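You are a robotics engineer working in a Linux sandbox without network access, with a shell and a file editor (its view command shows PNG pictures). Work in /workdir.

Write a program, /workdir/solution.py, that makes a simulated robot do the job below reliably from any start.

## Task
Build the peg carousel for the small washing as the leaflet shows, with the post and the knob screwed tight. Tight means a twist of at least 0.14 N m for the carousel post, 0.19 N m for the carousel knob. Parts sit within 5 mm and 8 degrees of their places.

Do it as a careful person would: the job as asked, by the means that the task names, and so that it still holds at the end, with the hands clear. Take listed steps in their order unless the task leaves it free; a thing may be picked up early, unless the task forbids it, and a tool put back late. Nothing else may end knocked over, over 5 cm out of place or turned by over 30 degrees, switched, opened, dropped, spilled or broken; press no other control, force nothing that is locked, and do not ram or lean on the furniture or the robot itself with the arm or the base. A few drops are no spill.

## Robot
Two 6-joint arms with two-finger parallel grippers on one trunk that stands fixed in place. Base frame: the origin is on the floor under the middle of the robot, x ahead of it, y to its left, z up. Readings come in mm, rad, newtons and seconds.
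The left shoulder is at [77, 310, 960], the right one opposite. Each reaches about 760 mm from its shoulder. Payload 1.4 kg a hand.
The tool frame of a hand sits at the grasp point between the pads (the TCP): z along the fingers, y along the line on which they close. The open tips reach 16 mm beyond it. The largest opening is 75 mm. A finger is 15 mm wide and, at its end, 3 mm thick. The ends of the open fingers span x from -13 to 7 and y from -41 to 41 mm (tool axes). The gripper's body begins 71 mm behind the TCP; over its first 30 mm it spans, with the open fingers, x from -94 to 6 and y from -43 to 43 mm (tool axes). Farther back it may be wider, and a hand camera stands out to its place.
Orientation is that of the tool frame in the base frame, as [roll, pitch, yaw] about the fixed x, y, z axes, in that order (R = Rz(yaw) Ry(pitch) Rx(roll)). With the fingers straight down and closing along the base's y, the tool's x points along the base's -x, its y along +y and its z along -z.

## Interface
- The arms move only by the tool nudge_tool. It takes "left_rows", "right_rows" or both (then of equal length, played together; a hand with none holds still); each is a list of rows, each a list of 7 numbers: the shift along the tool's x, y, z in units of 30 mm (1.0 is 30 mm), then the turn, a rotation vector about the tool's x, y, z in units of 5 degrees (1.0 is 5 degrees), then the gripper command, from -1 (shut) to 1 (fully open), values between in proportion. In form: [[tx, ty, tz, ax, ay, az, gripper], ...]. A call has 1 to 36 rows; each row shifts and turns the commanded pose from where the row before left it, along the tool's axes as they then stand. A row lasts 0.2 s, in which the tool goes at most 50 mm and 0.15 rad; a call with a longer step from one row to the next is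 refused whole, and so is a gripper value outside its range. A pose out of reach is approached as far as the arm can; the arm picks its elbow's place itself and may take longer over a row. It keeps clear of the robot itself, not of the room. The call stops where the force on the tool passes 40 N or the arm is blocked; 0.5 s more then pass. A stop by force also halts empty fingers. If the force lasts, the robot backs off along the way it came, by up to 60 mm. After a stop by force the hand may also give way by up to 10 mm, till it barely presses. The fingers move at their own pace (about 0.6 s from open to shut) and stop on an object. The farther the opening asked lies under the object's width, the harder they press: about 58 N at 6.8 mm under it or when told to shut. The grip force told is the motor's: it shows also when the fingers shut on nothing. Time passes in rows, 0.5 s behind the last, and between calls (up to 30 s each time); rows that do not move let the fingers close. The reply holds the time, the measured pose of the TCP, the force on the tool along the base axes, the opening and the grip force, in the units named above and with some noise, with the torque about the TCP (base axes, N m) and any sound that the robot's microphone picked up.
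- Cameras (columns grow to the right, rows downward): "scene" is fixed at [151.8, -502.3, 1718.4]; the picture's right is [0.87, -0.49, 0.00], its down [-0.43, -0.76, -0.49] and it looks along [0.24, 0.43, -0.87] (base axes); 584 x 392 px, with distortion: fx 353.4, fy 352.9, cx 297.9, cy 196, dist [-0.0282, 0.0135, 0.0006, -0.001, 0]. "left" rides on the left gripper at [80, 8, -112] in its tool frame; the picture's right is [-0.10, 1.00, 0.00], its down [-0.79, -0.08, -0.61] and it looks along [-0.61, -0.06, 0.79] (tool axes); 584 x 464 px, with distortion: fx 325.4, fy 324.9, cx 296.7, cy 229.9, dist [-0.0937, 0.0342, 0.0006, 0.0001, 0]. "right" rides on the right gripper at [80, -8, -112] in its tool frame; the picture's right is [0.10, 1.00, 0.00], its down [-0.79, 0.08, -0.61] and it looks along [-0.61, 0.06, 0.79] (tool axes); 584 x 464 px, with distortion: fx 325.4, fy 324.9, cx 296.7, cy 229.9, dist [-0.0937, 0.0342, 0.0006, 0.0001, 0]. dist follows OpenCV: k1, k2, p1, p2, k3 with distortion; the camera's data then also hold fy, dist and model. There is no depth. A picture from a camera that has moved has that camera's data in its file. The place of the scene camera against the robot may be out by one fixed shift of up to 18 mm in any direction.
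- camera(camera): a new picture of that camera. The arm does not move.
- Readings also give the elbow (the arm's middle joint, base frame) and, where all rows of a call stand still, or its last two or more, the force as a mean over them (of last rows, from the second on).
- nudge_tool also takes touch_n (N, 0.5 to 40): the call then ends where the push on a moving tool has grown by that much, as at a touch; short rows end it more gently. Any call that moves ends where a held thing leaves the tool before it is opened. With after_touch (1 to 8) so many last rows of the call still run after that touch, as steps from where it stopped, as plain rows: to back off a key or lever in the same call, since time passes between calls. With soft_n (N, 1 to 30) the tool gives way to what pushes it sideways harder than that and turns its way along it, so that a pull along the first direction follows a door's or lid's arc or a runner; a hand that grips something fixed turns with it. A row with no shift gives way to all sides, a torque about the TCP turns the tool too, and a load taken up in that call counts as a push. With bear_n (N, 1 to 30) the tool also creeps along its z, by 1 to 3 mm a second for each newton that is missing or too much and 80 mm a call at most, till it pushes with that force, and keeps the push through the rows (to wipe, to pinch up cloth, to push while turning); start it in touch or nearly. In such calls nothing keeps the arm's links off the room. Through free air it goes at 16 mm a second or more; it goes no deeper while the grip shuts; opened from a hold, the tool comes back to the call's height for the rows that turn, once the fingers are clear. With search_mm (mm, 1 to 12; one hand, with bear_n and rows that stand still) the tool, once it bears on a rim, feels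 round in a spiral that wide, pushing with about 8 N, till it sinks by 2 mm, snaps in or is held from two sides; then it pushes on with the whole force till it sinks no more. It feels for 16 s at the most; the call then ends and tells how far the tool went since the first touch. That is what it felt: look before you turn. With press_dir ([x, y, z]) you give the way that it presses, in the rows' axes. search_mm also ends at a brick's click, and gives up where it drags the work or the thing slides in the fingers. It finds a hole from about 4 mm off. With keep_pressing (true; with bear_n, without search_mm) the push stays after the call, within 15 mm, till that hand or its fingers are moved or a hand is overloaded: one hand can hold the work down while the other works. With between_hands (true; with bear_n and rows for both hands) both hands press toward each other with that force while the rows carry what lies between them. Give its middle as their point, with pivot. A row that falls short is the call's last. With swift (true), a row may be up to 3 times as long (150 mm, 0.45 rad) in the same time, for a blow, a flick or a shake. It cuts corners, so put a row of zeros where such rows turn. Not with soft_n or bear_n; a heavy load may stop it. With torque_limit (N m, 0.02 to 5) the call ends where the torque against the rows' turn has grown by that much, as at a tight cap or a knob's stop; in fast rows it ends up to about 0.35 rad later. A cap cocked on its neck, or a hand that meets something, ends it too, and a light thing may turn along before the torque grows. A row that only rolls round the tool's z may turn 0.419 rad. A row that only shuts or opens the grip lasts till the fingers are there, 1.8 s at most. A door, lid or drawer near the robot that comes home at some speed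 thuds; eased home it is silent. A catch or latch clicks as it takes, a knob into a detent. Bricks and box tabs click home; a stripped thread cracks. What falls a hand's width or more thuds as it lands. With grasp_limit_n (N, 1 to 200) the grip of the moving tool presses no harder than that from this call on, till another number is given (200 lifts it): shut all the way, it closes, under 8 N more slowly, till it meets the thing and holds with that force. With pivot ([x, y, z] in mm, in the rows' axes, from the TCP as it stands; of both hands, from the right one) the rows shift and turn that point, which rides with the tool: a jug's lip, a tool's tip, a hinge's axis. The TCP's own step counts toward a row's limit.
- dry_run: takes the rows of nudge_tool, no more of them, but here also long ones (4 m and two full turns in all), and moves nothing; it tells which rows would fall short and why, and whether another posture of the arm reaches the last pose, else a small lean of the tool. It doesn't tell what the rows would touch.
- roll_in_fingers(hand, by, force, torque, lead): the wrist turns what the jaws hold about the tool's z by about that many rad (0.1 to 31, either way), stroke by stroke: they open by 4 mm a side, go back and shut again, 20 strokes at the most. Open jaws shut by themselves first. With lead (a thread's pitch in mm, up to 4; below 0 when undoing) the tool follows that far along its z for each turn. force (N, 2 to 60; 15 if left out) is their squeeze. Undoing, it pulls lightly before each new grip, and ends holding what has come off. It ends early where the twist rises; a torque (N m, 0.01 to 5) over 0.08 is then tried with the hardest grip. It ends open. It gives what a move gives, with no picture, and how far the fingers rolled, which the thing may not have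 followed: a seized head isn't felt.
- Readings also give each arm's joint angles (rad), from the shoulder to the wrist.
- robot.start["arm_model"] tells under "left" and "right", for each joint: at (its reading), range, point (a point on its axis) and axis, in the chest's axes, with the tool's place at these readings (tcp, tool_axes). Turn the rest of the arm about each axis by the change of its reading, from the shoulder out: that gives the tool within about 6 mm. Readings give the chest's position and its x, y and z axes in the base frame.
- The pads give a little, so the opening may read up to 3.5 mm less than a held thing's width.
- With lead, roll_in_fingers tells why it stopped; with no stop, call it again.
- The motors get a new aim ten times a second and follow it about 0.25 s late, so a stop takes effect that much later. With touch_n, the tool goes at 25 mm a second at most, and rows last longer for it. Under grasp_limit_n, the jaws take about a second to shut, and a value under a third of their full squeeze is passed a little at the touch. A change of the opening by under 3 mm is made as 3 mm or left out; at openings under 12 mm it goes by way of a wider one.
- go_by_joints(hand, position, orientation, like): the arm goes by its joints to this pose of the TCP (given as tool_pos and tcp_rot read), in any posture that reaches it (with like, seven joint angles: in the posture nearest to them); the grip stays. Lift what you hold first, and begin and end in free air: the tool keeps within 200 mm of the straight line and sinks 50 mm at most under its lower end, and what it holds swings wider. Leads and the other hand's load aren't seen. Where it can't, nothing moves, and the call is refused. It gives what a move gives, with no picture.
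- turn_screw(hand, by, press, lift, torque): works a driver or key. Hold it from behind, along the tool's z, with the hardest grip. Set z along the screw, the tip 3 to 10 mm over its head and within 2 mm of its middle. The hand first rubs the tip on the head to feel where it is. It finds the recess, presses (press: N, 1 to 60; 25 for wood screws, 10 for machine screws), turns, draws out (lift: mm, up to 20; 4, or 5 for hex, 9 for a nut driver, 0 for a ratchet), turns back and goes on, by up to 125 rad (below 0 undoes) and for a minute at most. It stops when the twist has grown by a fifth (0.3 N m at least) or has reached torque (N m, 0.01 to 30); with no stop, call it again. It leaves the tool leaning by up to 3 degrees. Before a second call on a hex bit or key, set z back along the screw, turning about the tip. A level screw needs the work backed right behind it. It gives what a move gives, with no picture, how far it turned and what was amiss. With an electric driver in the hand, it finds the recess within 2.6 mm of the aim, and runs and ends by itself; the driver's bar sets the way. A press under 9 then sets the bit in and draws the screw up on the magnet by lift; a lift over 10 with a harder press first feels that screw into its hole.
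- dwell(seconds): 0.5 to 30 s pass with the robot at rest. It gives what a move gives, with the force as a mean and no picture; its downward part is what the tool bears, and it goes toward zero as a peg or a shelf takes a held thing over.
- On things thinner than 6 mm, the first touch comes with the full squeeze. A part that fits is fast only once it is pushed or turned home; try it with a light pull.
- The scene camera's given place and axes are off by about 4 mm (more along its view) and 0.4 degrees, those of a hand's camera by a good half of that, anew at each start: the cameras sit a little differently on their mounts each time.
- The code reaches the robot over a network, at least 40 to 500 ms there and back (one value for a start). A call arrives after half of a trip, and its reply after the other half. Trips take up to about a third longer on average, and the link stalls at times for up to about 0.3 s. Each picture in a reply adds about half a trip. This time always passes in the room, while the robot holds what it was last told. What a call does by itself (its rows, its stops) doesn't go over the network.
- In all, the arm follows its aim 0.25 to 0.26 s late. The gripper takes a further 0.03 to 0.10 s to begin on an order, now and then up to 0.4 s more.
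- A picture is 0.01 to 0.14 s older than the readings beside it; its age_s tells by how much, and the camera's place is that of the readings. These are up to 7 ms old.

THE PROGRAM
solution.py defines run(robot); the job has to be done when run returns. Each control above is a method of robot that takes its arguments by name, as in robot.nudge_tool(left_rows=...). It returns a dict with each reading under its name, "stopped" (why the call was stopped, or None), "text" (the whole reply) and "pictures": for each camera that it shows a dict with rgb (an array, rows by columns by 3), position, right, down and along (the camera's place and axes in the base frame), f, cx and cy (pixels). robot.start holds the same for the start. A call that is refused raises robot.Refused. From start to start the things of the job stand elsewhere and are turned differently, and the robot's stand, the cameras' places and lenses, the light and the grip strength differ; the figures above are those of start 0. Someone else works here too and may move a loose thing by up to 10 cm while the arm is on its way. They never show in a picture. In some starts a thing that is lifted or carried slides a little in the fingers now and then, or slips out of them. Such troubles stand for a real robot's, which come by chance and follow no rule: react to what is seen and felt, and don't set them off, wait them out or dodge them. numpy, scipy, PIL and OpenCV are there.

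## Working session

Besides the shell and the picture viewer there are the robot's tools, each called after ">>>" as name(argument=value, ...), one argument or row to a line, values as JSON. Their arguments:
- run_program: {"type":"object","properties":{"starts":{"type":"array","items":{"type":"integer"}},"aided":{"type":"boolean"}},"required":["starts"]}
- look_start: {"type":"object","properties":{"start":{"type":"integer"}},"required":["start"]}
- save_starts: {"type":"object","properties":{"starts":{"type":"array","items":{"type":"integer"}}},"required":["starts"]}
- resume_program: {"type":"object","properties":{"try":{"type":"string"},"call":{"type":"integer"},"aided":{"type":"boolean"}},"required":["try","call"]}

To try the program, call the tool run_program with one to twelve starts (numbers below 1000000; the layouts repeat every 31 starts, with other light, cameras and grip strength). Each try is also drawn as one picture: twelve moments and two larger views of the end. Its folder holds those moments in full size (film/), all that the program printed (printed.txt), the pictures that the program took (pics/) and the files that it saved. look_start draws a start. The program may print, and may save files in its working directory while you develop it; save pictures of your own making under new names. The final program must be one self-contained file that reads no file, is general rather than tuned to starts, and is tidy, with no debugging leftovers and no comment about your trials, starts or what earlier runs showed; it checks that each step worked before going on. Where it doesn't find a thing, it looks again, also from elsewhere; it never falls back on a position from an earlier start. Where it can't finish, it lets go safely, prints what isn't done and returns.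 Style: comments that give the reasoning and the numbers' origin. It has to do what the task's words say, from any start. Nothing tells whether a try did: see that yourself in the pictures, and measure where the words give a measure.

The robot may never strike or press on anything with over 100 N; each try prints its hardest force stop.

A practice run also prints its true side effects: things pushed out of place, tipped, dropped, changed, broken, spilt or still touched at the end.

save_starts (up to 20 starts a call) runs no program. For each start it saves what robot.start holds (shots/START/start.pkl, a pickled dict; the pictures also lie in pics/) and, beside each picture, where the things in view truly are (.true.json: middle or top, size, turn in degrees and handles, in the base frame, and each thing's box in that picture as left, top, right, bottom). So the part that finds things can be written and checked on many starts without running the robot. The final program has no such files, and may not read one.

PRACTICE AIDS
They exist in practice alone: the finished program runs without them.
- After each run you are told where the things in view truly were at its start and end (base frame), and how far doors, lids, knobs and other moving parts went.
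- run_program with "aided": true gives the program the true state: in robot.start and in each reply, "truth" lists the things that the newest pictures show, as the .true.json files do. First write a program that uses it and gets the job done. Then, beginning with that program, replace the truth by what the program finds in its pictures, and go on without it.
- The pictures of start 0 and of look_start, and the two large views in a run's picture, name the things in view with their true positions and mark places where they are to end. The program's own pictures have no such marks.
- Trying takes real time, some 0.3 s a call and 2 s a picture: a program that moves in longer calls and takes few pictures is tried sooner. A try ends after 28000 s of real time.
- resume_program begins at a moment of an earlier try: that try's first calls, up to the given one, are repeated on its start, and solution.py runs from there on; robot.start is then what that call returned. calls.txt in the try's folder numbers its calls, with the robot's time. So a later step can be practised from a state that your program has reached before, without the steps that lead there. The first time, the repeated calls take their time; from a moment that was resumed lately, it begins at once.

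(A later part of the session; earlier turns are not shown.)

View /workdir/v/sheet1.jpg

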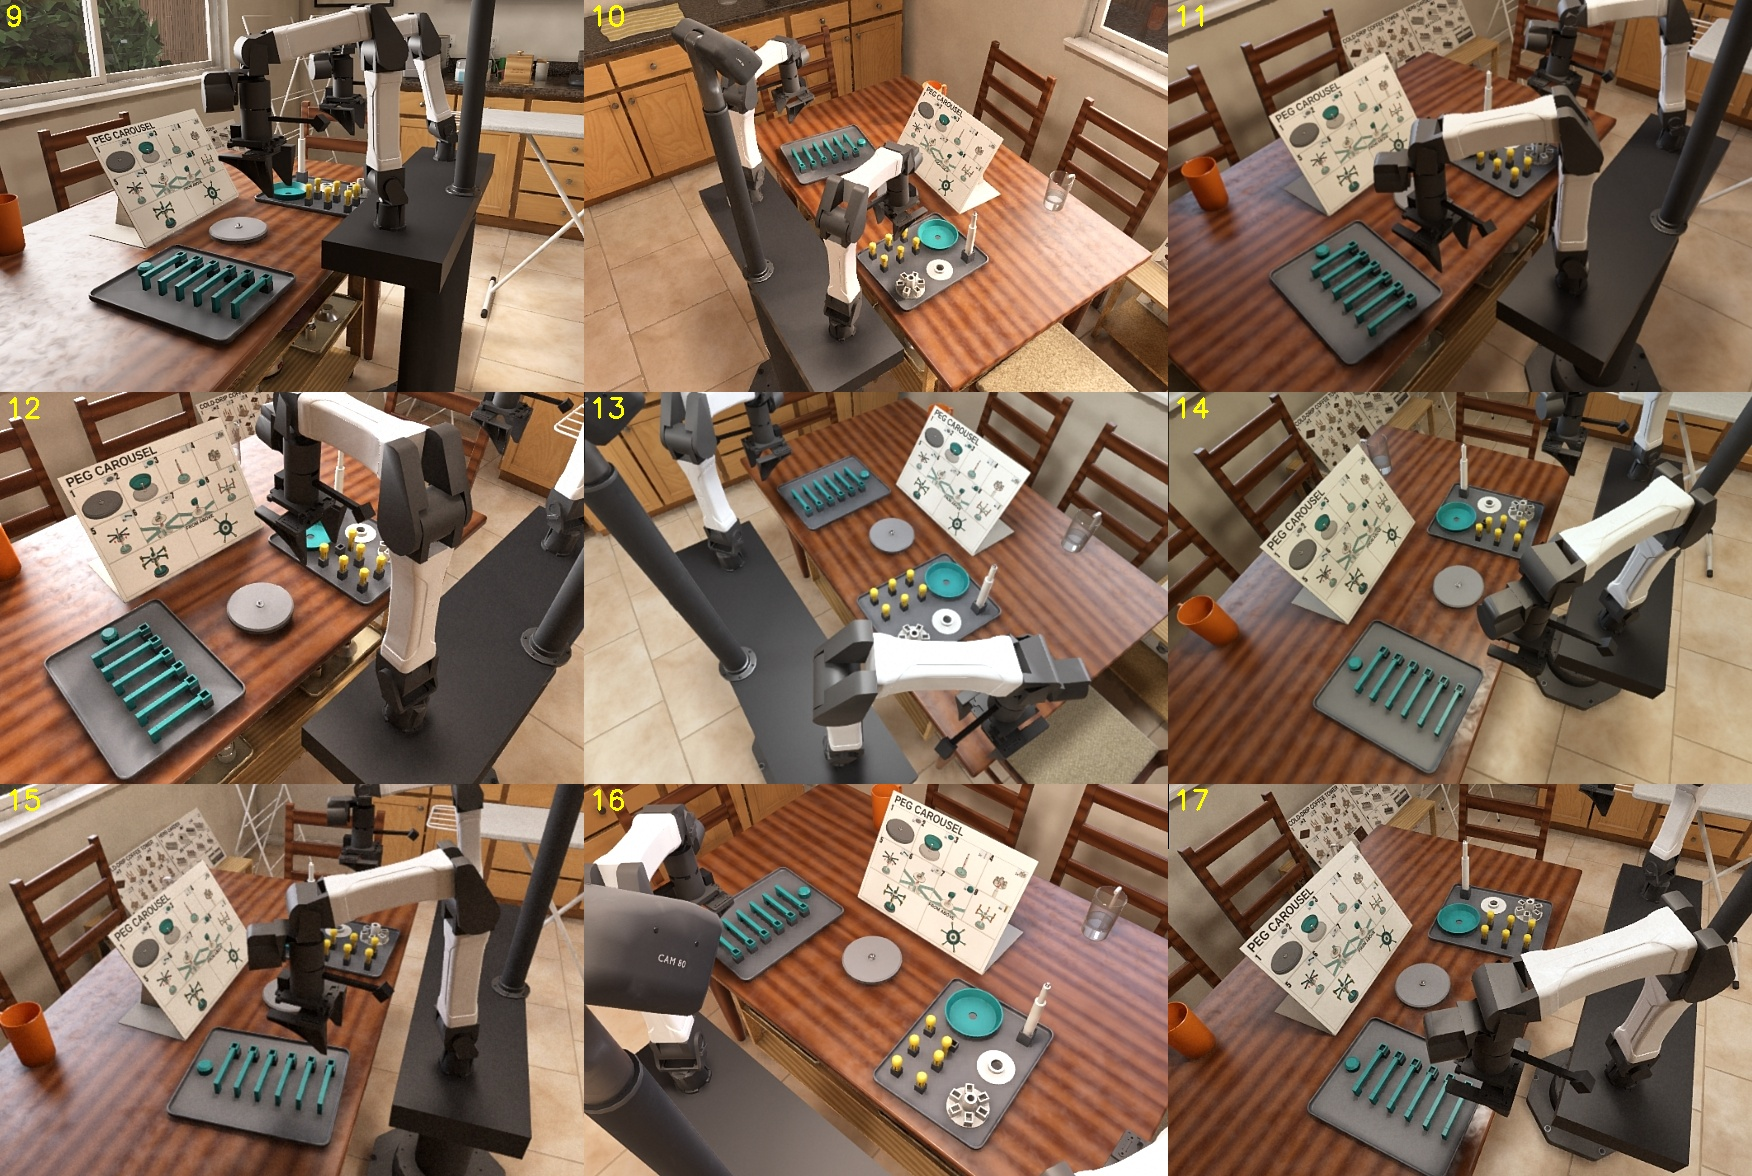

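View /workdir/v/sheet2.jpg

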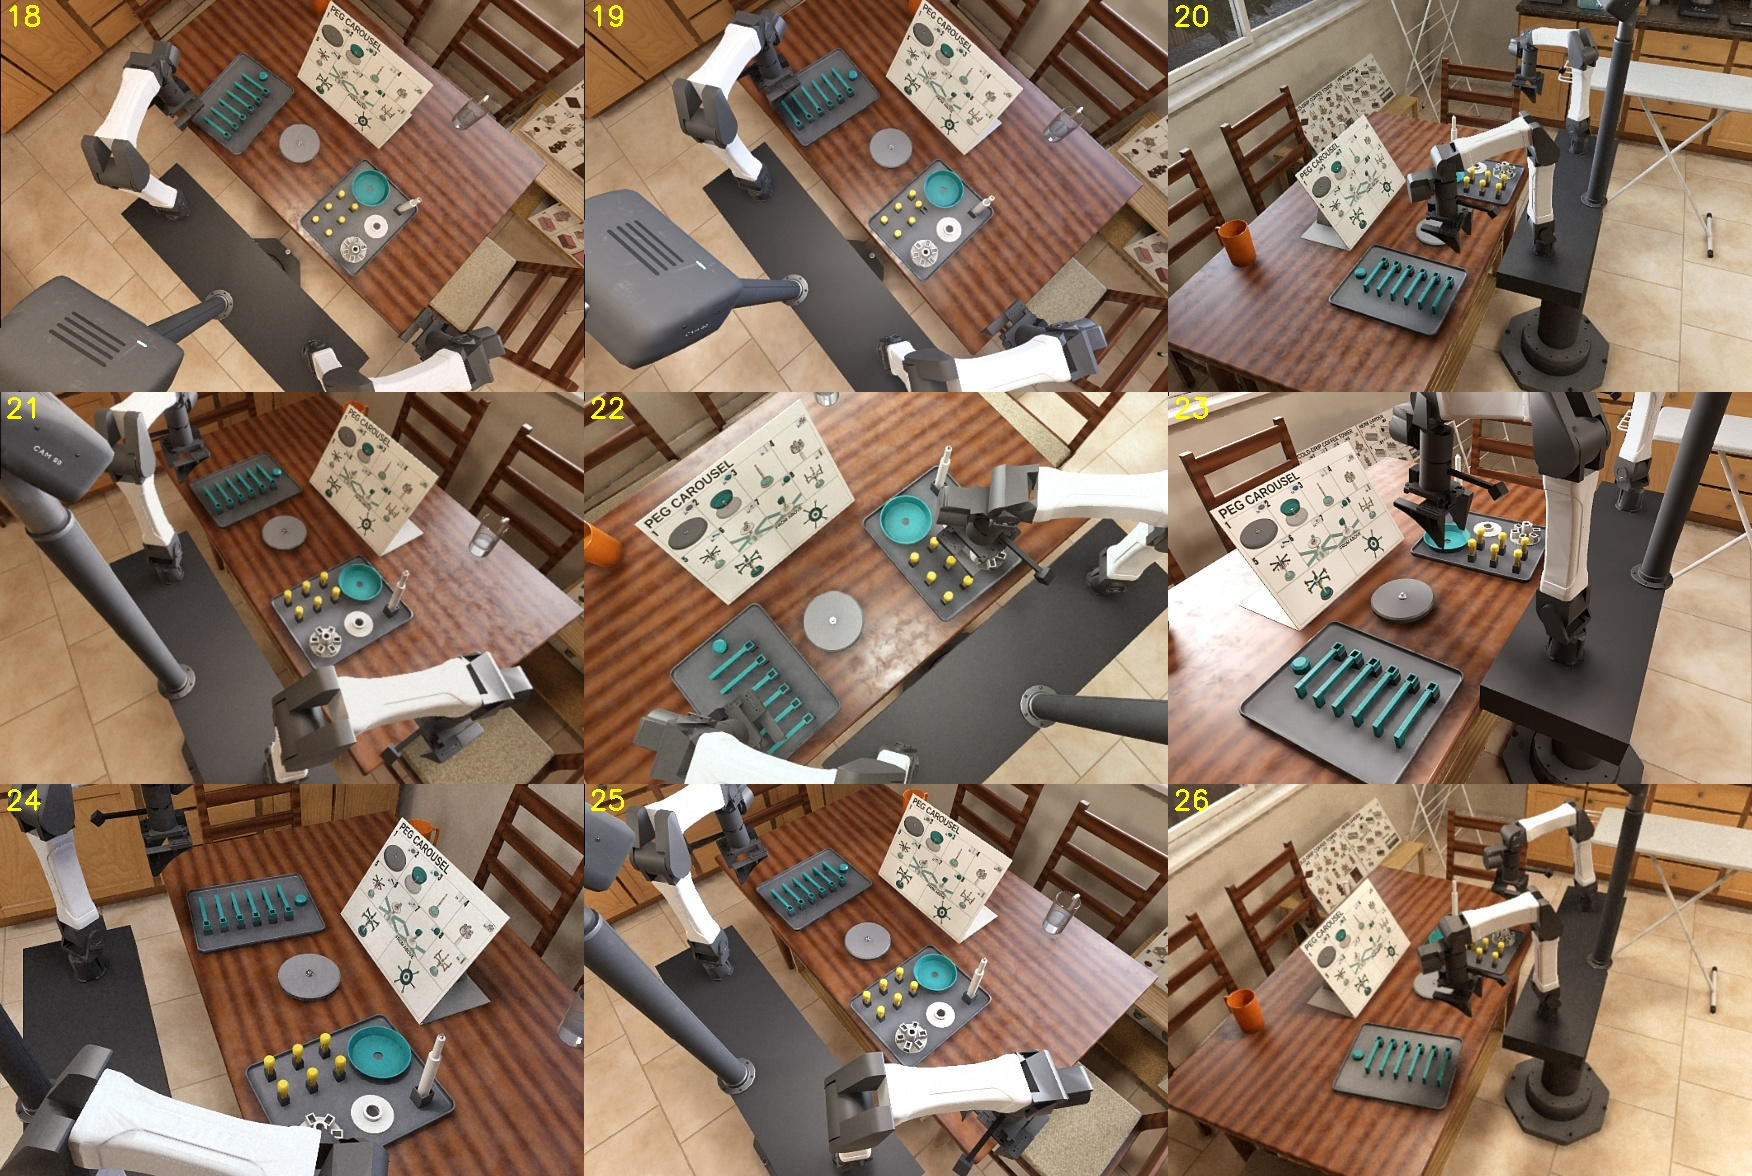

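```bash
cd /workdir; python3 -c "
import json,glob,pickle,numpy as np
for s in range(31):
    seen={}
    for c in ['scene','left','right']:
        for t in json.load(open(f'shots/{s}/pics/000_{c}.true.json'))['things']:
            seen[(t['name'],tuple(t['centre']))]=t
    by={}
    for (n,c),t in seen.items(): by.setdefault(n,[]).append(t)
    d=pickle.load(open(f'shots/{s}/start.pkl','rb'))
    ay=np.median([t['yaw'] for t in by['carousel arm']]); py=by['carousel hub'][0]['yaw']
    odd=[(t['name'][-3:],[int(x) for x in t['centre']],t['yaw'],t['tilt']) for t in by['carousel arm'] if t['tilt'] or abs(t['yaw']-ay)>1]+[(t['name'][-3:],[int(x) for x in t['centre']],t['yaw'],t['tilt']) for t in by['hanging peg'] if t['tilt'] or abs(t['yaw']-py)>1]
    print(s,'foot',[int(x) for x in by['carousel foot'][0]['centre'][:2]],'hub',[int(x) for x in by['carousel hub'][0]['centre'][:2]],'arms',np.mean([t['centre'][:2] for t in by['carousel arm']],0).round(),len(by['carousel arm']),len(by['hanging peg']),'L',np.round(d['left_tool_pos']),'R',np.round(d['right_tool_pos']),odd)
"
```

```text
0 foot [521, 179] hub [375, -236] arms [466. 437.] 6 6 L [267. 452. 989.] R [ 253. -470.  990.] [('peg', [467, -166, 793], 86.0, 0)]
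1 foot [477, 139] hub [330, -222] arms [417. 462.] 6 6 L [270. 448. 989.] R [ 301. -149. 1021.] [('arm', [406, 537, 768], 0.0, 90), ('arm', [442, 487, 769], -92.0, 10)]
2 foot [453, 264] hub [345, -109] arms [417. 524.] 6 6 L [222. 500. 989.] R [267. -66. 991.] [('arm', [492, 529, 768], -173.0, 90), ('peg', [441, 16, 793], -73.0, 0)]
3 foot [567, 119] hub [381, -249] arms [463. 398.] 6 6 L [275. 438. 988.] R [ 242. -482.  990.] [('arm', [478, 422, 768], -81.0, 90)]
4 foot [465, 99] hub [320, -273] arms [421. 393.] 6 6 L [282. 424. 989.] R [ 324. -226.  991.] []
5 foot [428, 99] hub [350, -258] arms [416. 386.] 6 6 L [280. 434. 988.] R [ 333. -212.  991.] [('arm', [381, 469, 768], 6.0, 90)]
6 foot [468, 251] hub [350, -144] arms [421. 546.] 6 6 L [ 234.  491. 1032.] R [264. -75. 991.] []
7 foot [556, 206] hub [389, -193] arms [462. 490.] 6 6 L [ 252.  468. 1016.] R [ 266. -452.  990.] []
8 foot [504, 302] hub [370, -56] arms [470. 585.] 6 6 L [206. 513. 990.] R [ 297. -397.  987.] [('peg', [477, 12, 793], -5.0, 0)]
9 foot [459, 286] hub [277, -131] arms [360. 562.] 6 6 L [222. 500. 990.] R [268. -54. 991.] []
10 foot [530, 133] hub [330, -229] arms [420. 479.] 6 6 L [ 270.  448. 1027.] R [ 287. -170.  991.] []
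11 foot [564, 205] hub [390, -150] arms [464. 534.] 6 6 L [246. 478. 989.] R [ 314. -116.  991.] []
12 foot [469, 252] hub [368, -120] arms [471. 536.] 6 6 L [ 318.  237. 1025.] R [ 284. -423.  988.] [('peg', [457, -48, 793], 93.0, 0)]
13 foot [542, 202] hub [369, -149] arms [470. 500.] 6 6 L [243. 478. 988.] R [ 273. -440.  989.] []
14 foot [476, 285] hub [394, -82] arms [469. 615.] 6 6 L [215. 509. 991.] R [ 266.  -69. 1012.] [('peg', [469, 46, 793], 137.0, 0)]
15 foot [480, 76] hub [329, -271] arms [416. 367.] 6 6 L [286. 422. 989.] R [ 332. -215.  991.] []
16 foot [561, 277] hub [390, -128] arms [462. 584.] 6 6 L [230. 496. 989.] R [ 284. -424.  988.] [('peg', [460, -19, 793], -165.0, 0)]
17 foot [578, 191] hub [396, -197] arms [466. 466.] 6 6 L [255. 466. 989.] R [ 265. -454. 1018.] []
18 foot [523, 212] hub [377, -190] arms [460. 478.] 6 6 L [254. 471. 989.] R [ 267. -452.  990.] []
19 foot [484, 177] hub [325, -170] arms [406. 494.] 6 6 L [248. 472. 989.] R [ 267. -447. 1016.] [('peg', [408, -42, 793], -154.0, 0)]
20 foot [431, 229] hub [320, -186] arms [413. 496.] 6 6 L [248. 477. 990.] R [ 271. -444.  989.] []
21 foot [450, 335] hub [340, -71] arms [417. 596.] 6 6 L [ 201.  517. 1011.] R [ 300. -391.  990.] []
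22 foot [400, 225] hub [284, -183] arms [366. 463.] 6 6 L [247. 477. 990.] R [260. -85. 991.] []
23 foot [462, 225] hub [304, -168] arms [370. 485.] 6 6 L [326. 225. 990.] R [ 276. -436.  990.] []
24 foot [534, 205] hub [399, -189] arms [459. 495.] 6 6 L [251. 471. 989.] R [ 269. -449.  990.] []
25 foot [486, 181] hub [370, -162] arms [465. 494.] 6 6 L [248. 474. 989.] R [ 271. -446.  990.] []
26 foot [481, 223] hub [334, -112] arms [414. 570.] 6 6 L [ 231.  496. 1017.] R [267. -68. 991.] [('peg', [419, -2, 793], -127.0, 0)]
27 foot [508, 245] hub [378, -126] arms [463. 535.] 6 6 L [235. 491. 990.] R [ 281. -429.  989.] [('peg', [461, -11, 793], -75.0, 0)]
28 foot [437, 231] hub [278, -144] arms [361. 533.] 6 6 L [ 281.  184. 1024.] R [ 282. -430.  989.] [('arm', [318, 610, 768], 17.0, 90)]
29 foot [502, 153] hub [375, -212] arms [456. 402.] 6 6 L [264. 452. 989.] R [ 253. -468.  989.] [('arm', [511, 393, 768], 175.0, 90), ('peg', [468, -96, 793], 20.0, 0)]
30 foot [411, 207] hub [329, -178] arms [407. 503.] 6 6 L [248. 472. 989.] R [ 270. -447.  989.] [('arm', [425, 563, 768], -90.0, 90)]
```

```bash
mkdir -p /workdir/dev; cd /workdir; cat > dev/util.py <<'E'
import numpy as np, cv2, pickle, json
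from scipy.spatial.transform import Rotation as Rot
def Kd(p): return np.array([[p['f'],0,p['cx']],[0,p['fy'],p['cy']],[0,0,1.]]), np.array(p['dist'],float)
def camR(p): 
    R=np.array([p['right'],p['down'],p['along']],float).T
    u,_,v=np.linalg.svd(R); return u@v
def rays(p,uv):
    K,d=Kd(p); n=cv2.undistortPoints(np.array(uv,float).reshape(-1,1,2),K,d).reshape(-1,2)
    return np.c_[n,np.ones(len(n))]@camR(p).T
def onz(p,uv,z):
    r=rays(p,uv); o=np.array(p['position'],float); return o+r*((z-o[2])/r[:,2])[:,None]
def proj(p,X):
    K,d=Kd(p); c=(np.array(X,float).reshape(-1,3)-np.array(p['position']))@camR(p)
    return cv2.projectPoints(c,np.zeros(3),np.zeros(3),K,d)[0].reshape(-1,2)
def shot(s): return pickle.load(open(f'/workdir/shots/{s}/start.pkl','rb'))
E
cd dev; python3 -c "
from util import *
p=shot(0)['pictures']['scene']
f=lambda x,y:(190+x/4-.4,y/4-.4)
print(onz(p,[f(493,343),f(755,662),f(932,575)],755))
print('post base',onz(p,[f(800,915)],770),'knob',onz(p,[f(373,288)],780))
print('tray R',onz(p,[f(325,830),f(700,660),f(892,935)],770))
print('tray L',onz(p,[f(28,355),f(320,205),f(482,357),f(178,530)],770))
for z in (900,920,940,960,980,1000): print(z,onz(p,[f(662,40),f(1003,365),f(864,778)],z).round())
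"
```

```text
[[701.73862646 362.6325935  755.        ]
 [704.02993393 -58.88993007 755.        ]
 [890.07937889 -59.47603649 755.        ]]
post base [[ 593.04619569 -265.10850303  770.        ]] knob [[624.97918357 459.302876   780.        ]]
tray R [[ 321.3937988   -32.27332046  770.        ]
 [ 657.49568765  -42.38077346  770.        ]
 [ 642.23480566 -311.00792538  770.        ]]
tray L [[307.47463188 548.26911087 770.        ]
 [640.2078395  601.94828469 770.        ]
 [674.97102426 338.42260971 770.        ]
 [343.709323   287.83801015 770.        ]]
900 [[ 966.  504.  900.]
 [ 966.   13.  900.]
 [ 630. -238.  900.]]
920 [[ 946.  479.  920.]
 [ 946.   -0.  920.]
 [ 618. -244.  920.]]
940 [[ 926.  454.  940.]
 [ 926.  -13.  940.]
 [ 607. -251.  940.]]
960 [[ 906.  430.  960.]
 [ 906.  -25.  960.]
 [ 595. -257.  960.]]
980 [[ 887.  405.  980.]
 [ 886.  -38.  980.]
 [ 583. -264.  980.]]
1000 [[ 867.  381. 1000.]
 [ 866.  -50. 1000.]
 [ 571. -270. 1000.]]
```

```bash
cd /workdir; cat > solution.py <<'E'
import numpy as np, pickle, os
from scipy.spatial.transform import Rotation as Rot
def RR(rpy): return Rot.from_euler('xyz',rpy).as_matrix()
DOWN=np.diag([-1.,1,-1])
def Rz(a): return Rot.from_euler('z',a,degrees=True).as_matrix()
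def Ry(a): return Rot.from_euler('y',a,degrees=True).as_matrix()
def run(robot):
    print(os.getcwd(), os.path.exists('/workdir/dev/util.py'), [m for m in dir(robot) if m[0]!='_'])
    st={'r':robot.start}; log=[]
    def go(h,p,R,g=1.0):
        r=st['r']; p0=np.array(r[h+'_tool_pos']); R0=RR(r[h+'_tcp_rot']); p=np.array(p,float)
        rv=Rot.from_matrix(R0.T@R).as_rotvec()
        n=int(max(1,np.ceil(np.linalg.norm(p-p0)/35),np.ceil(np.linalg.norm(rv)/0.12)))
        rows=[]
        for i in range(n):
            Ri=R0@Rot.from_rotvec(rv*i/n).as_matrix()
            rows.append([*(Ri.T@(p-p0)/n/30),*(np.degrees(rv)/n/5),g])
        r=robot.nudge_tool(**{h+'_rows':[[float(x) for x in w] for w in rows]}); st['r']=r
        print('go',h,p,'->',r[h+'_tool_pos'],np.degrees(Rot.from_matrix(R.T@RR(r[h+'_tcp_rot'])).as_rotvec()).round(2),r['stopped'],list(r['pictures']),r['time_s'],r[h+'_contact_force'])
        return r
    def pic(c):
        r=robot.camera(camera=c); log.append(r); return r
    r=go('left',[350,350,1020],DOWN); print(r['text'])
    for y in (280,150,20):
        go('left',[640,y,950],Ry(-28)@DOWN); r=pic('left')
    print(r['text'])
    for y in (60,250):
        go('left',[590,y,880],Ry(-28)@DOWN); pic('left')
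    go('left',[560,179,850],DOWN); pic('left')
    go('left',[540,179,810],DOWN); pic('left')
    go('left',[500,179,860],DOWN); 
    go('left',[480,434,850],DOWN); pic('left')
    go('left',[630,450,830],DOWN); pic('left')
    go('left',[480,420,830],Rz(90)@DOWN); pic('left')
    go('left',[400,450,1000],DOWN)
    go('right',[400,-236,1000],DOWN); pic('right')
    go('right',[400,-236,850],DOWN); pic('right')
    go('right',[440,-110,860],DOWN); pic('right')
    go('right',[500,-220,850],DOWN); pic('right')
    go('right',[580,-136,850],DOWN); pic('right')
    go('right',[500,-136,1020],DOWN); 
    go('right',[610,-255,1000],DOWN); pic('right')
    go('right',[450,-255,1000],Ry(-30)@DOWN); 
    go('right',[510,-255,900],Ry(-40)@DOWN); pic('right')
    go('right',[400,-255,1000],DOWN)
    pickle.dump(log,open('log.pkl','wb'))
E
```

```text
(no output)
```

>>> run_program(
  starts=[0],
  aided=true,
)

```text
start 0: the program ran to its end; ended at 43 s after 40 calls; force stops 3, the hardest at 66 N; side effects: none; picture: runs/003_start0/film.png
truly, at the start (base frame, mm): carousel foot middle [521.0, 179.0, 771.0], turned -175.0 degrees; drip dish middle [576.0, -136.0, 772.0], turned -92.0 degrees; carousel hub middle [375.0, -236.0, 785.0], turned -92.0 degrees; carousel arm middle [357.0, 423.0, 778.0], turned -83.0 degrees; hanging peg middle [356.0, -72.0, 793.0], turned -92.0 degrees; carousel arm middle [401.0, 428.0, 778.0], turned -83.0 degrees; hanging peg middle [354.0, -134.0, 793.0], turned -92.0 degrees; carousel arm middle [445.0, 434.0, 778.0], turned -83.0 degrees; hanging peg middle [418.0, -75.0, 793.0], turned -92.0 degrees; carousel arm middle [488.0, 440.0, 778.0], turned -83.0 degrees; hanging peg middle [416.0, -137.0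, 793.0], turned -92.0 degrees; carousel arm middle [532.0, 445.0, 778.0], turned -83.0 degrees; hanging peg middle [480.0, -77.0, 793.0], turned -92.0 degrees; carousel arm middle [576.0, 451.0, 778.0], turned -83.0 degrees; hanging peg middle [467.0, -166.0, 793.0], turned 86.0 degrees; clamp disc middle [489.0, -241.0, 768.0], turned -92.0 degrees
truly, at the end (base frame, mm): carousel foot middle [521.0, 179.0, 771.0], turned -175.0 degrees; drip dish middle [588.0, -141.0, 772.0], turned -91.0 degrees; carousel hub middle [389.0, -247.0, 785.0], turned -91.0 degrees; carousel arm middle [357.0, 423.0, 778.0], turned -83.0 degrees; hanging peg middle [366.0, -85.0, 793.0], turned -91.0 degrees; carousel arm middle [401.0, 428.0, 778.0], turned -83.0 degrees; hanging peg middle [365.0, -146.0, 793.0], turned -91.0 degrees; carousel arm middle [445.0, 434.0, 778.0], turned -83.0 degrees; hanging peg middle [430.0, -85.0, 793.0], turned -91.0 degrees; carousel arm middle [488.0, 440.0, 778.0], turned -83.0 degrees; hanging peg middle [429.0, -147.0, 793.0], turned -91.0 degrees; carousel arm middle [532.0, 445.0, 778.0], turned -83.0 degrees; hanging peg middle [492.0, -86.0, 793.0], turned -91.0 degrees; carousel arm middle [576.0, 451.0, 778.0], turned -83.0 degrees; hanging peg middle [484.0, -198.0, 772.0], turned 145.0 degrees; clamp disc middle [504.0, -249.0, 768.0], turned -91.0 degrees
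ured one [] 7.2 [-1.7, -0.9, -1.3]
taken
go left [590.  60. 880.] -> [597.8, 57.5, 889.1] [ 1.08 -3.34  0.35] None [] 9.6 [1.8, -0.7, -1.1]
go left [590. 250. 880.] -> [581.9, 254.5, 876.9] [-2.01  2.06 -1.39] None [] 11.6 [4.3, -1.4, 0.1]
go left [560. 179. 850.] -> [582.7, 209.3, 868.6] [ -0.2  -15.13   0.85] None [] 12.9 [-2.7, 0.4, -0.4]
go left [540. 179. 810.] -> [563.1, 197.9, 792.2] [ 0.11 -6.19  0.38] stopped in row 3 (left hand): the force on the tool passed its limit at 66 N (the readings are from after the stop); the commanded pose is now the measured one [] 15.2 [-20.6, 3.4, 23.2]
go left [500. 179. 860.] -> [539.1, 194.7, 776.5] [-0.89 -0.52  0.72] stopped in row 3 (left hand): the force on the tool passed its limit at 40 N (the readings are from after the stop); the commanded pose is now the measured one [] 16.6 [-1.1, 0.8, -2.2]
go left [480. 434. 850.] -> [543.9, 386.3, 802.1] [-0.92 -2.   -1.31] stopped in row 8 (left hand): the arm was blocked; the commanded pose is now the measured one [] 19.4 [-3.9, -0.2, -1.9]
go left [630. 450. 830.] -> [536.5, 386.4, 801.4] [-0.6   0.29 -1.52] stopped in row 2 (left hand): the arm was blocked; the commanded pose is now the measured one [] 20.9 [-2.2, -0.3, -1.4]
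go left [480. 420. 830.] -> [483.5, 422.1, 833.9] [ 1.83 -1.06  1.63] None [] 24.3 [-2.2, -0.5, -0.2]
go left [ 400.  450. 1000.] -> [431.5, 456.9, 980.3] [-1.36 -5.82 -9.07] None [] 27.8 [-3.5, -1.0, -3.1]
go right [ 400. -236. 1000.] -> [402.8, -238.3, 999.9] [-0.22 -1.09 -1.18] None [] 30.0 [-2.8, -0.3, -1.6]
go right [ 400. -236.  850.] -> [390.3, -236.3, 852.1] [0.26 2.01 0.37] None [] 31.7 [-0.2, -0.2, 0.4]
go right [ 440. -110.  860.] -> [450.5, -105.8, 860.3] [-1.07 -2.12 -0.34] None [] 33.3 [-3.6, -1.1, 0.8]
go right [ 500. -220.  850.] -> [488.1, -210.3, 855.6] [-0.51  1.71  1.13] None [] 34.9 [-7.6, 6.7, 5.3]
go right [ 580. -136.  850.] -> [538.1, -193.9, 848.6] [-0.35 -3.61  0.71] None [] 36.0 [-3.8, 0.6, -0.2]
go right [ 500. -136. 1020.] -> [543.4, -190.1, 849.3] [-0.59 -4.99  0.35] None [] 37.0 [0.0, -0.3, -1.1]
go right [ 610. -255. 1000.] -> [547.1, -189.7, 853.4] [-0.75 -6.02  0.45] None [] 37.8 [-0.3, 0.1, -2.1]
go right [ 450. -255. 1000.] -> [437.1, -253.2, 1013.1] [1.27 7.03 0.11] None [] 39.7 [1.8, 0.2, 1.3]
go right [ 510. -255.  900.] -> [506.6, -258.5, 903.1] [ 0.29  0.58 -0.38] None [] 41.2 [-0.2, -0.5, 2.1]
go right [ 400. -255. 1000.] -> [412.0, -256.5, 996.8] [ 0.68 -3.9  -1.04] None [] 43.2 [-3.4, -0.7, -0.4]
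```

```bash
cd /workdir/runs/003_start0; ls . pics film | head -60; head -60 printed.txt; head -12 calls.txt
```

```text
.:
calls.txt
film
film.png
log.pkl
pics
printed.txt
solution.py

film:
00_0s.png
01_7s.png
02_7s.png
03_13s.png
04_19s.png
05_19s.png
06_28s.png
07_28s.png
08_33s.png
09_40s.png
10_40s.png
11_43s.png

pics:
000_left.json
000_left.png
000_right.json
000_right.png
000_scene.json
000_scene.png
003_left.json
003_left.png
005_left.json
005_left.png
008_left.json
008_left.png
010_left.json
010_left.png
012_left.json
012_left.png
015_left.json
015_left.png
017_left.json
017_left.png
021_left.json
021_left.png
023_left.json
023_left.png
025_left.json
025_left.png
029_right.json
029_right.png
031_right.json
031_right.png
034_right.json
034_right.png
036_right.json
036_right.png
038_right.json
038_right.png
/workdir/runs/003_start0 True ['Refused', 'start']
go left [ 350.  350. 1020.] -> [356.1, 352.7, 1018.6] [-0.36 -2.12  1.12] None [] 1.4 [-2.6, -0.8, -1.2]
time_s: 1.4
left_tool_pos: [356.1, 352.7, 1018.6]
left_tcp_rot: [3.135, 0.037, 3.122]
left_contact_force: [-2.6, -0.8, -1.2]
left_ft_torque: [0.09, -0.13, 0.01]
left_opening: 75.0
left_grasp_force: 0.1
left_joint angles: [-0.152, 0.255, 0.0, 1.377, 1.473, 1.571, -0.171]
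left_elbow: [145.9, 313.1, 1215.0]
right_tool_pos: [252.6, -469.7, 989.8]
right_tcp_rot: [-3.138, -0.007, 3.131]
right_contact_force: [0.7, -0.4, -0.4]
right_ft_torque: [-0.05, -0.02, 0.01]
right_opening: 75.0
right_grasp_force: 0.2
right_joint angles: [-0.62, 0.077, 0.0, 1.709, 1.361, 1.578, -0.609]
right_elbow: [93.1, -323.0, 1223.1]
left joints allow a turn about the tool's z of: [1.92, -2.269]
chest position: [0.0, -0.1, 960.0]
chest axes: [[1.0, 0.0, 0.0], [0.0, 1.0, 0.0], [0.0, 0.0, 1.0]]
go left [640. 280. 950.] -> [601.8, 291.9, 958.3] [ 0.27  2.79 -0.45] None [] 3.6 [-2.1, -0.6, 0.4]
go left [640. 150. 950.] -> [619.6, 281.5, 945.4] [ 0.49  0.21 -0.54] None [] 4.6 [-30.4, 0.5, -14.7]
go left [640.  20. 950.] -> [601.2, 273.1, 894.6] [ 0.43  7.72 -0.44] stopped in row 2 (left hand): the force on the tool passed its limit at 40 N (the readings are from after the stop); the commanded pose is now the measured one [] 7.2 [-1.7, -0.9, -1.3]
taken
go left [590.  60. 880.] -> [597.8, 57.5, 889.1] [ 1.08 -3.34  0.35] None [] 9.6 [1.8, -0.7, -1.1]
go left [590. 250. 880.] -> [581.9, 254.5, 876.9] [-2.01  2.06 -1.39] None [] 11.6 [4.3, -1.4, 0.1]
go left [560. 179. 850.] -> [582.7, 209.3, 868.6] [ -0.2  -15.13   0.85] None [] 12.9 [-2.7, 0.4, -0.4]
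go left [540. 179. 810.] -> [563.1, 197.9, 792.2] [ 0.11 -6.19  0.38] stopped in row 3 (left hand): the force on the tool passed its limit at 66 N (the readings are from after the stop); the commanded pose is now the measured one [] 15.2 [-20.6, 3.4, 23.2]
go left [500. 179. 860.] -> [539.1, 194.7, 776.5] [-0.89 -0.52  0.72] stopped in row 3 (left hand): the force on the tool passed its limit at 40 N (the readings are from after the stop); the commanded pose is now the measured one [] 16.6 [-1.1, 0.8, -2.2]
go left [480. 434. 850.] -> [543.9, 386.3, 802.1] [-0.92 -2.   -1.31] stopped in row 8 (left hand): the arm was blocked; the commanded pose is now the measured one [] 19.4 [-3.9, -0.2, -1.9]
go left [630. 450. 830.] -> [536.5, 386.4, 801.4] [-0.6   0.29 -1.52] stopped in row 2 (left hand): the arm was blocked; the commanded pose is now the measured one [] 20.9 [-2.2, -0.3, -1.4]
go left [480. 420. 830.] -> [483.5, 422.1, 833.9] [ 1.83 -1.06  1.63] None [] 24.3 [-2.2, -0.5, -0.2]
go left [ 400.  450. 1000.] -> [431.5, 456.9, 980.3] [-1.36 -5.82 -9.07] None [] 27.8 [-3.5, -1.0, -3.1]
go right [ 400. -236. 1000.] -> [402.8, -238.3, 999.9] [-0.22 -1.09 -1.18] None [] 30.0 [-2.8, -0.3, -1.6]
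go right [ 400. -236.  850.] -> [390.3, -236.3, 852.1] [0.26 2.01 0.37] None [] 31.7 [-0.2, -0.2, 0.4]
go right [ 440. -110.  860.] -> [450.5, -105.8, 860.3] [-1.07 -2.12 -0.34] None [] 33.3 [-3.6, -1.1, 0.8]
go right [ 500. -220.  850.] -> [488.1, -210.3, 855.6] [-0.51  1.71  1.13] None [] 34.9 [-7.6, 6.7, 5.3]
go right [ 580. -136.  850.] -> [538.1, -193.9, 848.6] [-0.35 -3.61  0.71] None [] 36.0 [-3.8, 0.6, -0.2]
go right [ 500. -136. 1020.] -> [543.4, -190.1, 849.3] [-0.59 -4.99  0.35] None [] 37.0 [0.0, -0.3, -1.1]
go right [ 610. -255. 1000.] -> [547.1, -189.7, 853.4] [-0.75 -6.02  0.45] None [] 37.8 [-0.3, 0.1, -2.1]
go right [ 450. -255. 1000.] -> [437.1, -253.2, 1013.1] [1.27 7.03 0.11] None [] 39.7 [1.8, 0.2, 1.3]
go right [ 510. -255.  900.] -> [506.6, -258.5, 903.1] [ 0.29  0.58 -0.38] None [] 41.2 [-0.2, -0.5, 2.1]
go right [ 400. -255. 1000.] -> [412.0, -256.5, 996.8] [ 0.68 -3.9  -1.04] None [] 43.2 [-3.4, -0.7, -0.4]
1 1.4 s nudge_tool
2 3.6 s nudge_tool
3 3.7 s camera
4 4.6 s nudge_tool
5 4.7 s camera
6 7.2 s nudge_tool
7 7.3 s camera
8 9.6 s nudge_tool
9 9.7 s camera
10 11.6 s nudge_tool
11 11.6 s camera
12 12.9 s nudge_tool
```

```bash
cd /workdir; cat > dev/sheet.py <<'E'
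import sys,cv2,numpy as np
def sheet(ims,out,cols=3,scale=1.0,labels=None):
    ims=[cv2.resize(i,None,fx=scale,fy=scale,interpolation=cv2.INTER_CUBIC if scale>1 else cv2.INTER_AREA) for i in ims]
    h=max(i.shape[0] for i in ims); w=max(i.shape[1] for i in ims)
    rows=(len(ims)+cols-1)//cols
    S=np.zeros((rows*h,cols*w,3),np.uint8)
    for k,i in enumerate(ims):
        i=i.copy()
        if labels: cv2.putText(i,str(labels[k]),(3,14),0,0.5,(0,255,255),1,cv2.LINE_AA)
        S[k//cols*h:k//cols*h+i.shape[0],k%cols*w:k%cols*w+i.shape[1]]=i
    cv2.imwrite(out,S)
if __name__=='__main__':
    out,cols,scale=sys.argv[1],int(sys.argv[2]),float(sys.argv[3])
    fs=sys.argv[4:]
    sheet([cv2.imread(f) for f in fs],out,cols,scale,[f.split('/')[-1] for f in fs])
E
cd runs/003_start0/pics; python3 -c "
import cv2,sys
sys.path.insert(0,'/workdir/dev')
from sheet import sheet
sheet([cv2.imread(f'{n:03d}_left.png')[::-1,::-1] for n in (3,8,10,12)],'/workdir/v/a.png',2,1.4)
"
```

```text
(no output)
```

View /workdir/v/a.png

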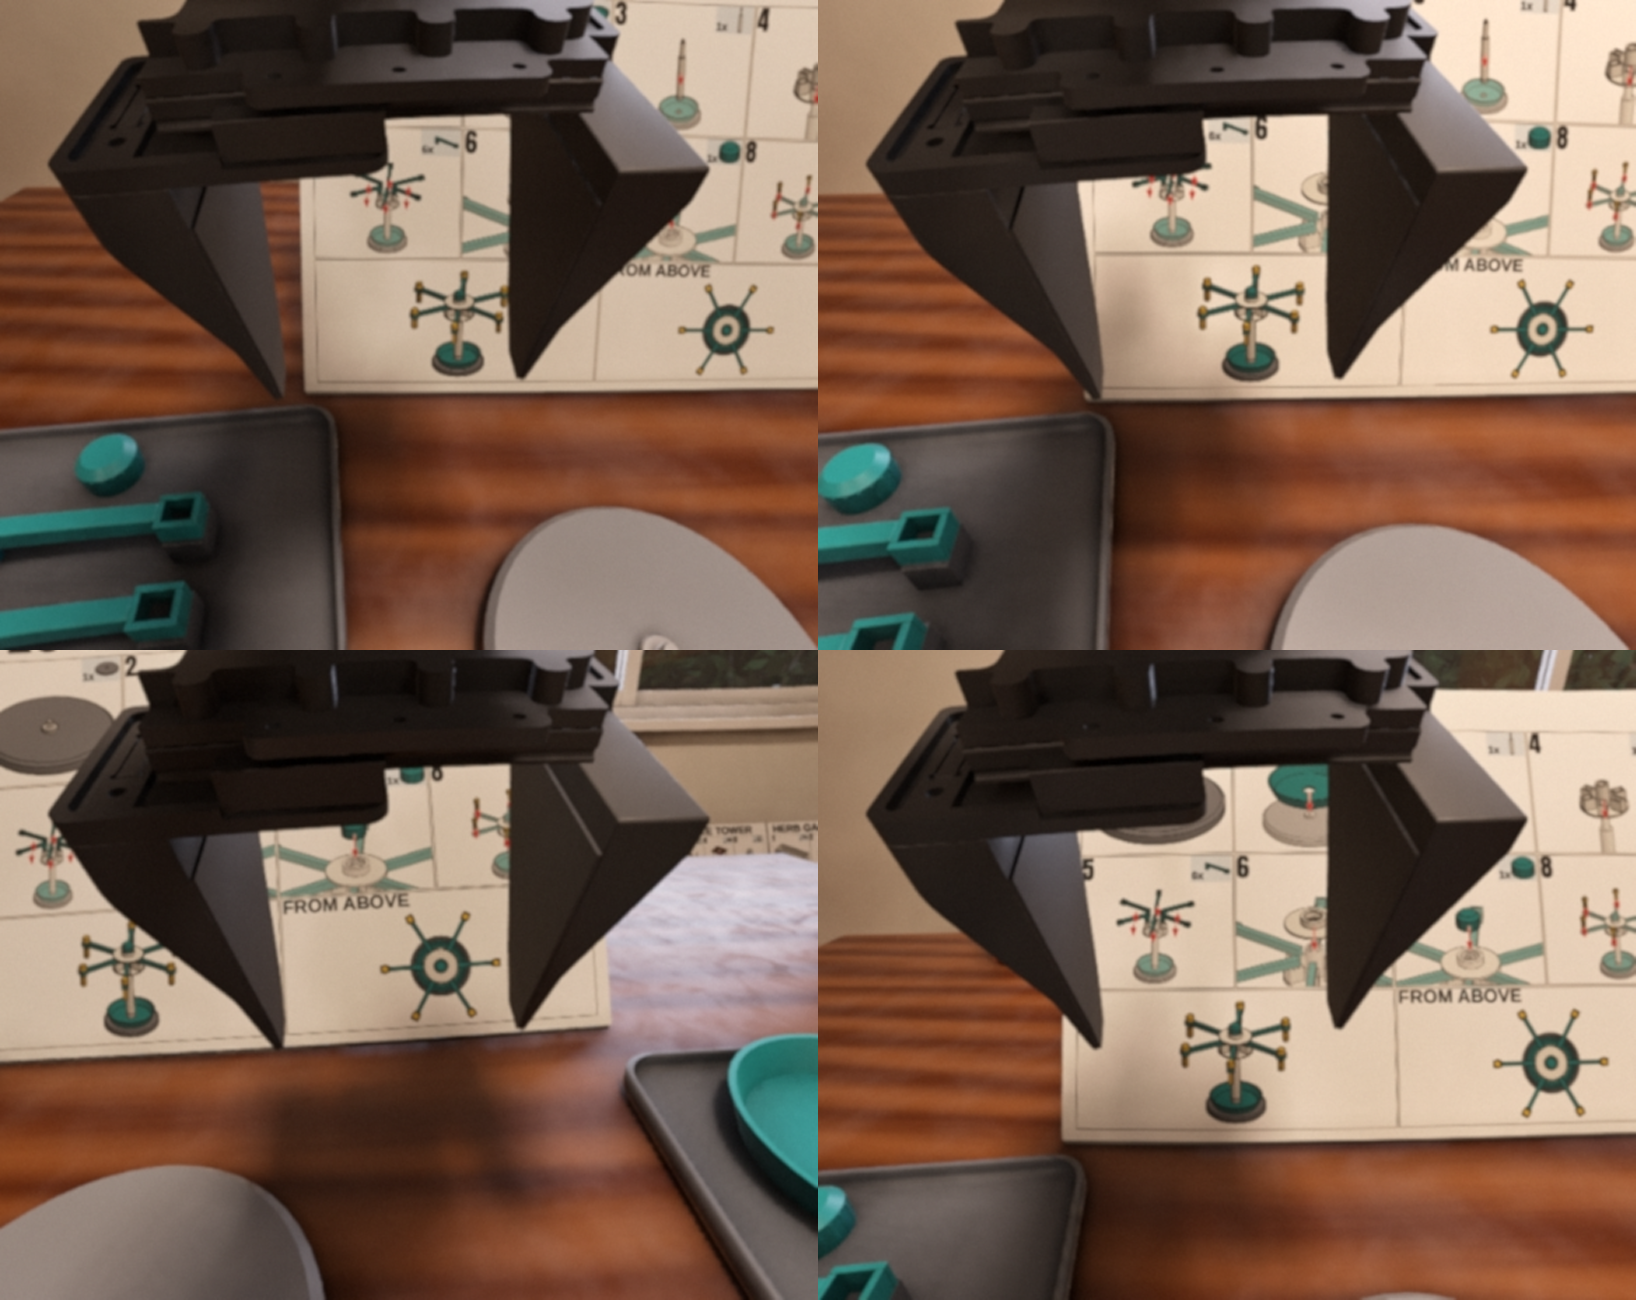

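```bash
cd /workdir/runs/003_start0/pics; ls | tail -12 | tr '\n' ' '; python3 -c "
import cv2,sys,glob
sys.path.insert(0,'/workdir/dev')
from sheet import sheet
fs=sorted(glob.glob('0[1-9]*.png'))[2:]
print(fs)
sheet([cv2.imread(f)[::-1,::-1] for f in fs],'/workdir/v/a.png',3,1.0,fs)
"
```

```text
031_right.json 031_right.png 034_right.json 034_right.png 036_right.json 036_right.png 038_right.json 038_right.png 041_right.json 041_right.png 045_right.json 045_right.png ['015_left.png', '017_left.png', '021_left.png', '023_left.png', '025_left.png', '029_right.png', '031_right.png', '034_right.png', '036_right.png', '038_right.png', '041_right.png', '045_right.png']
```

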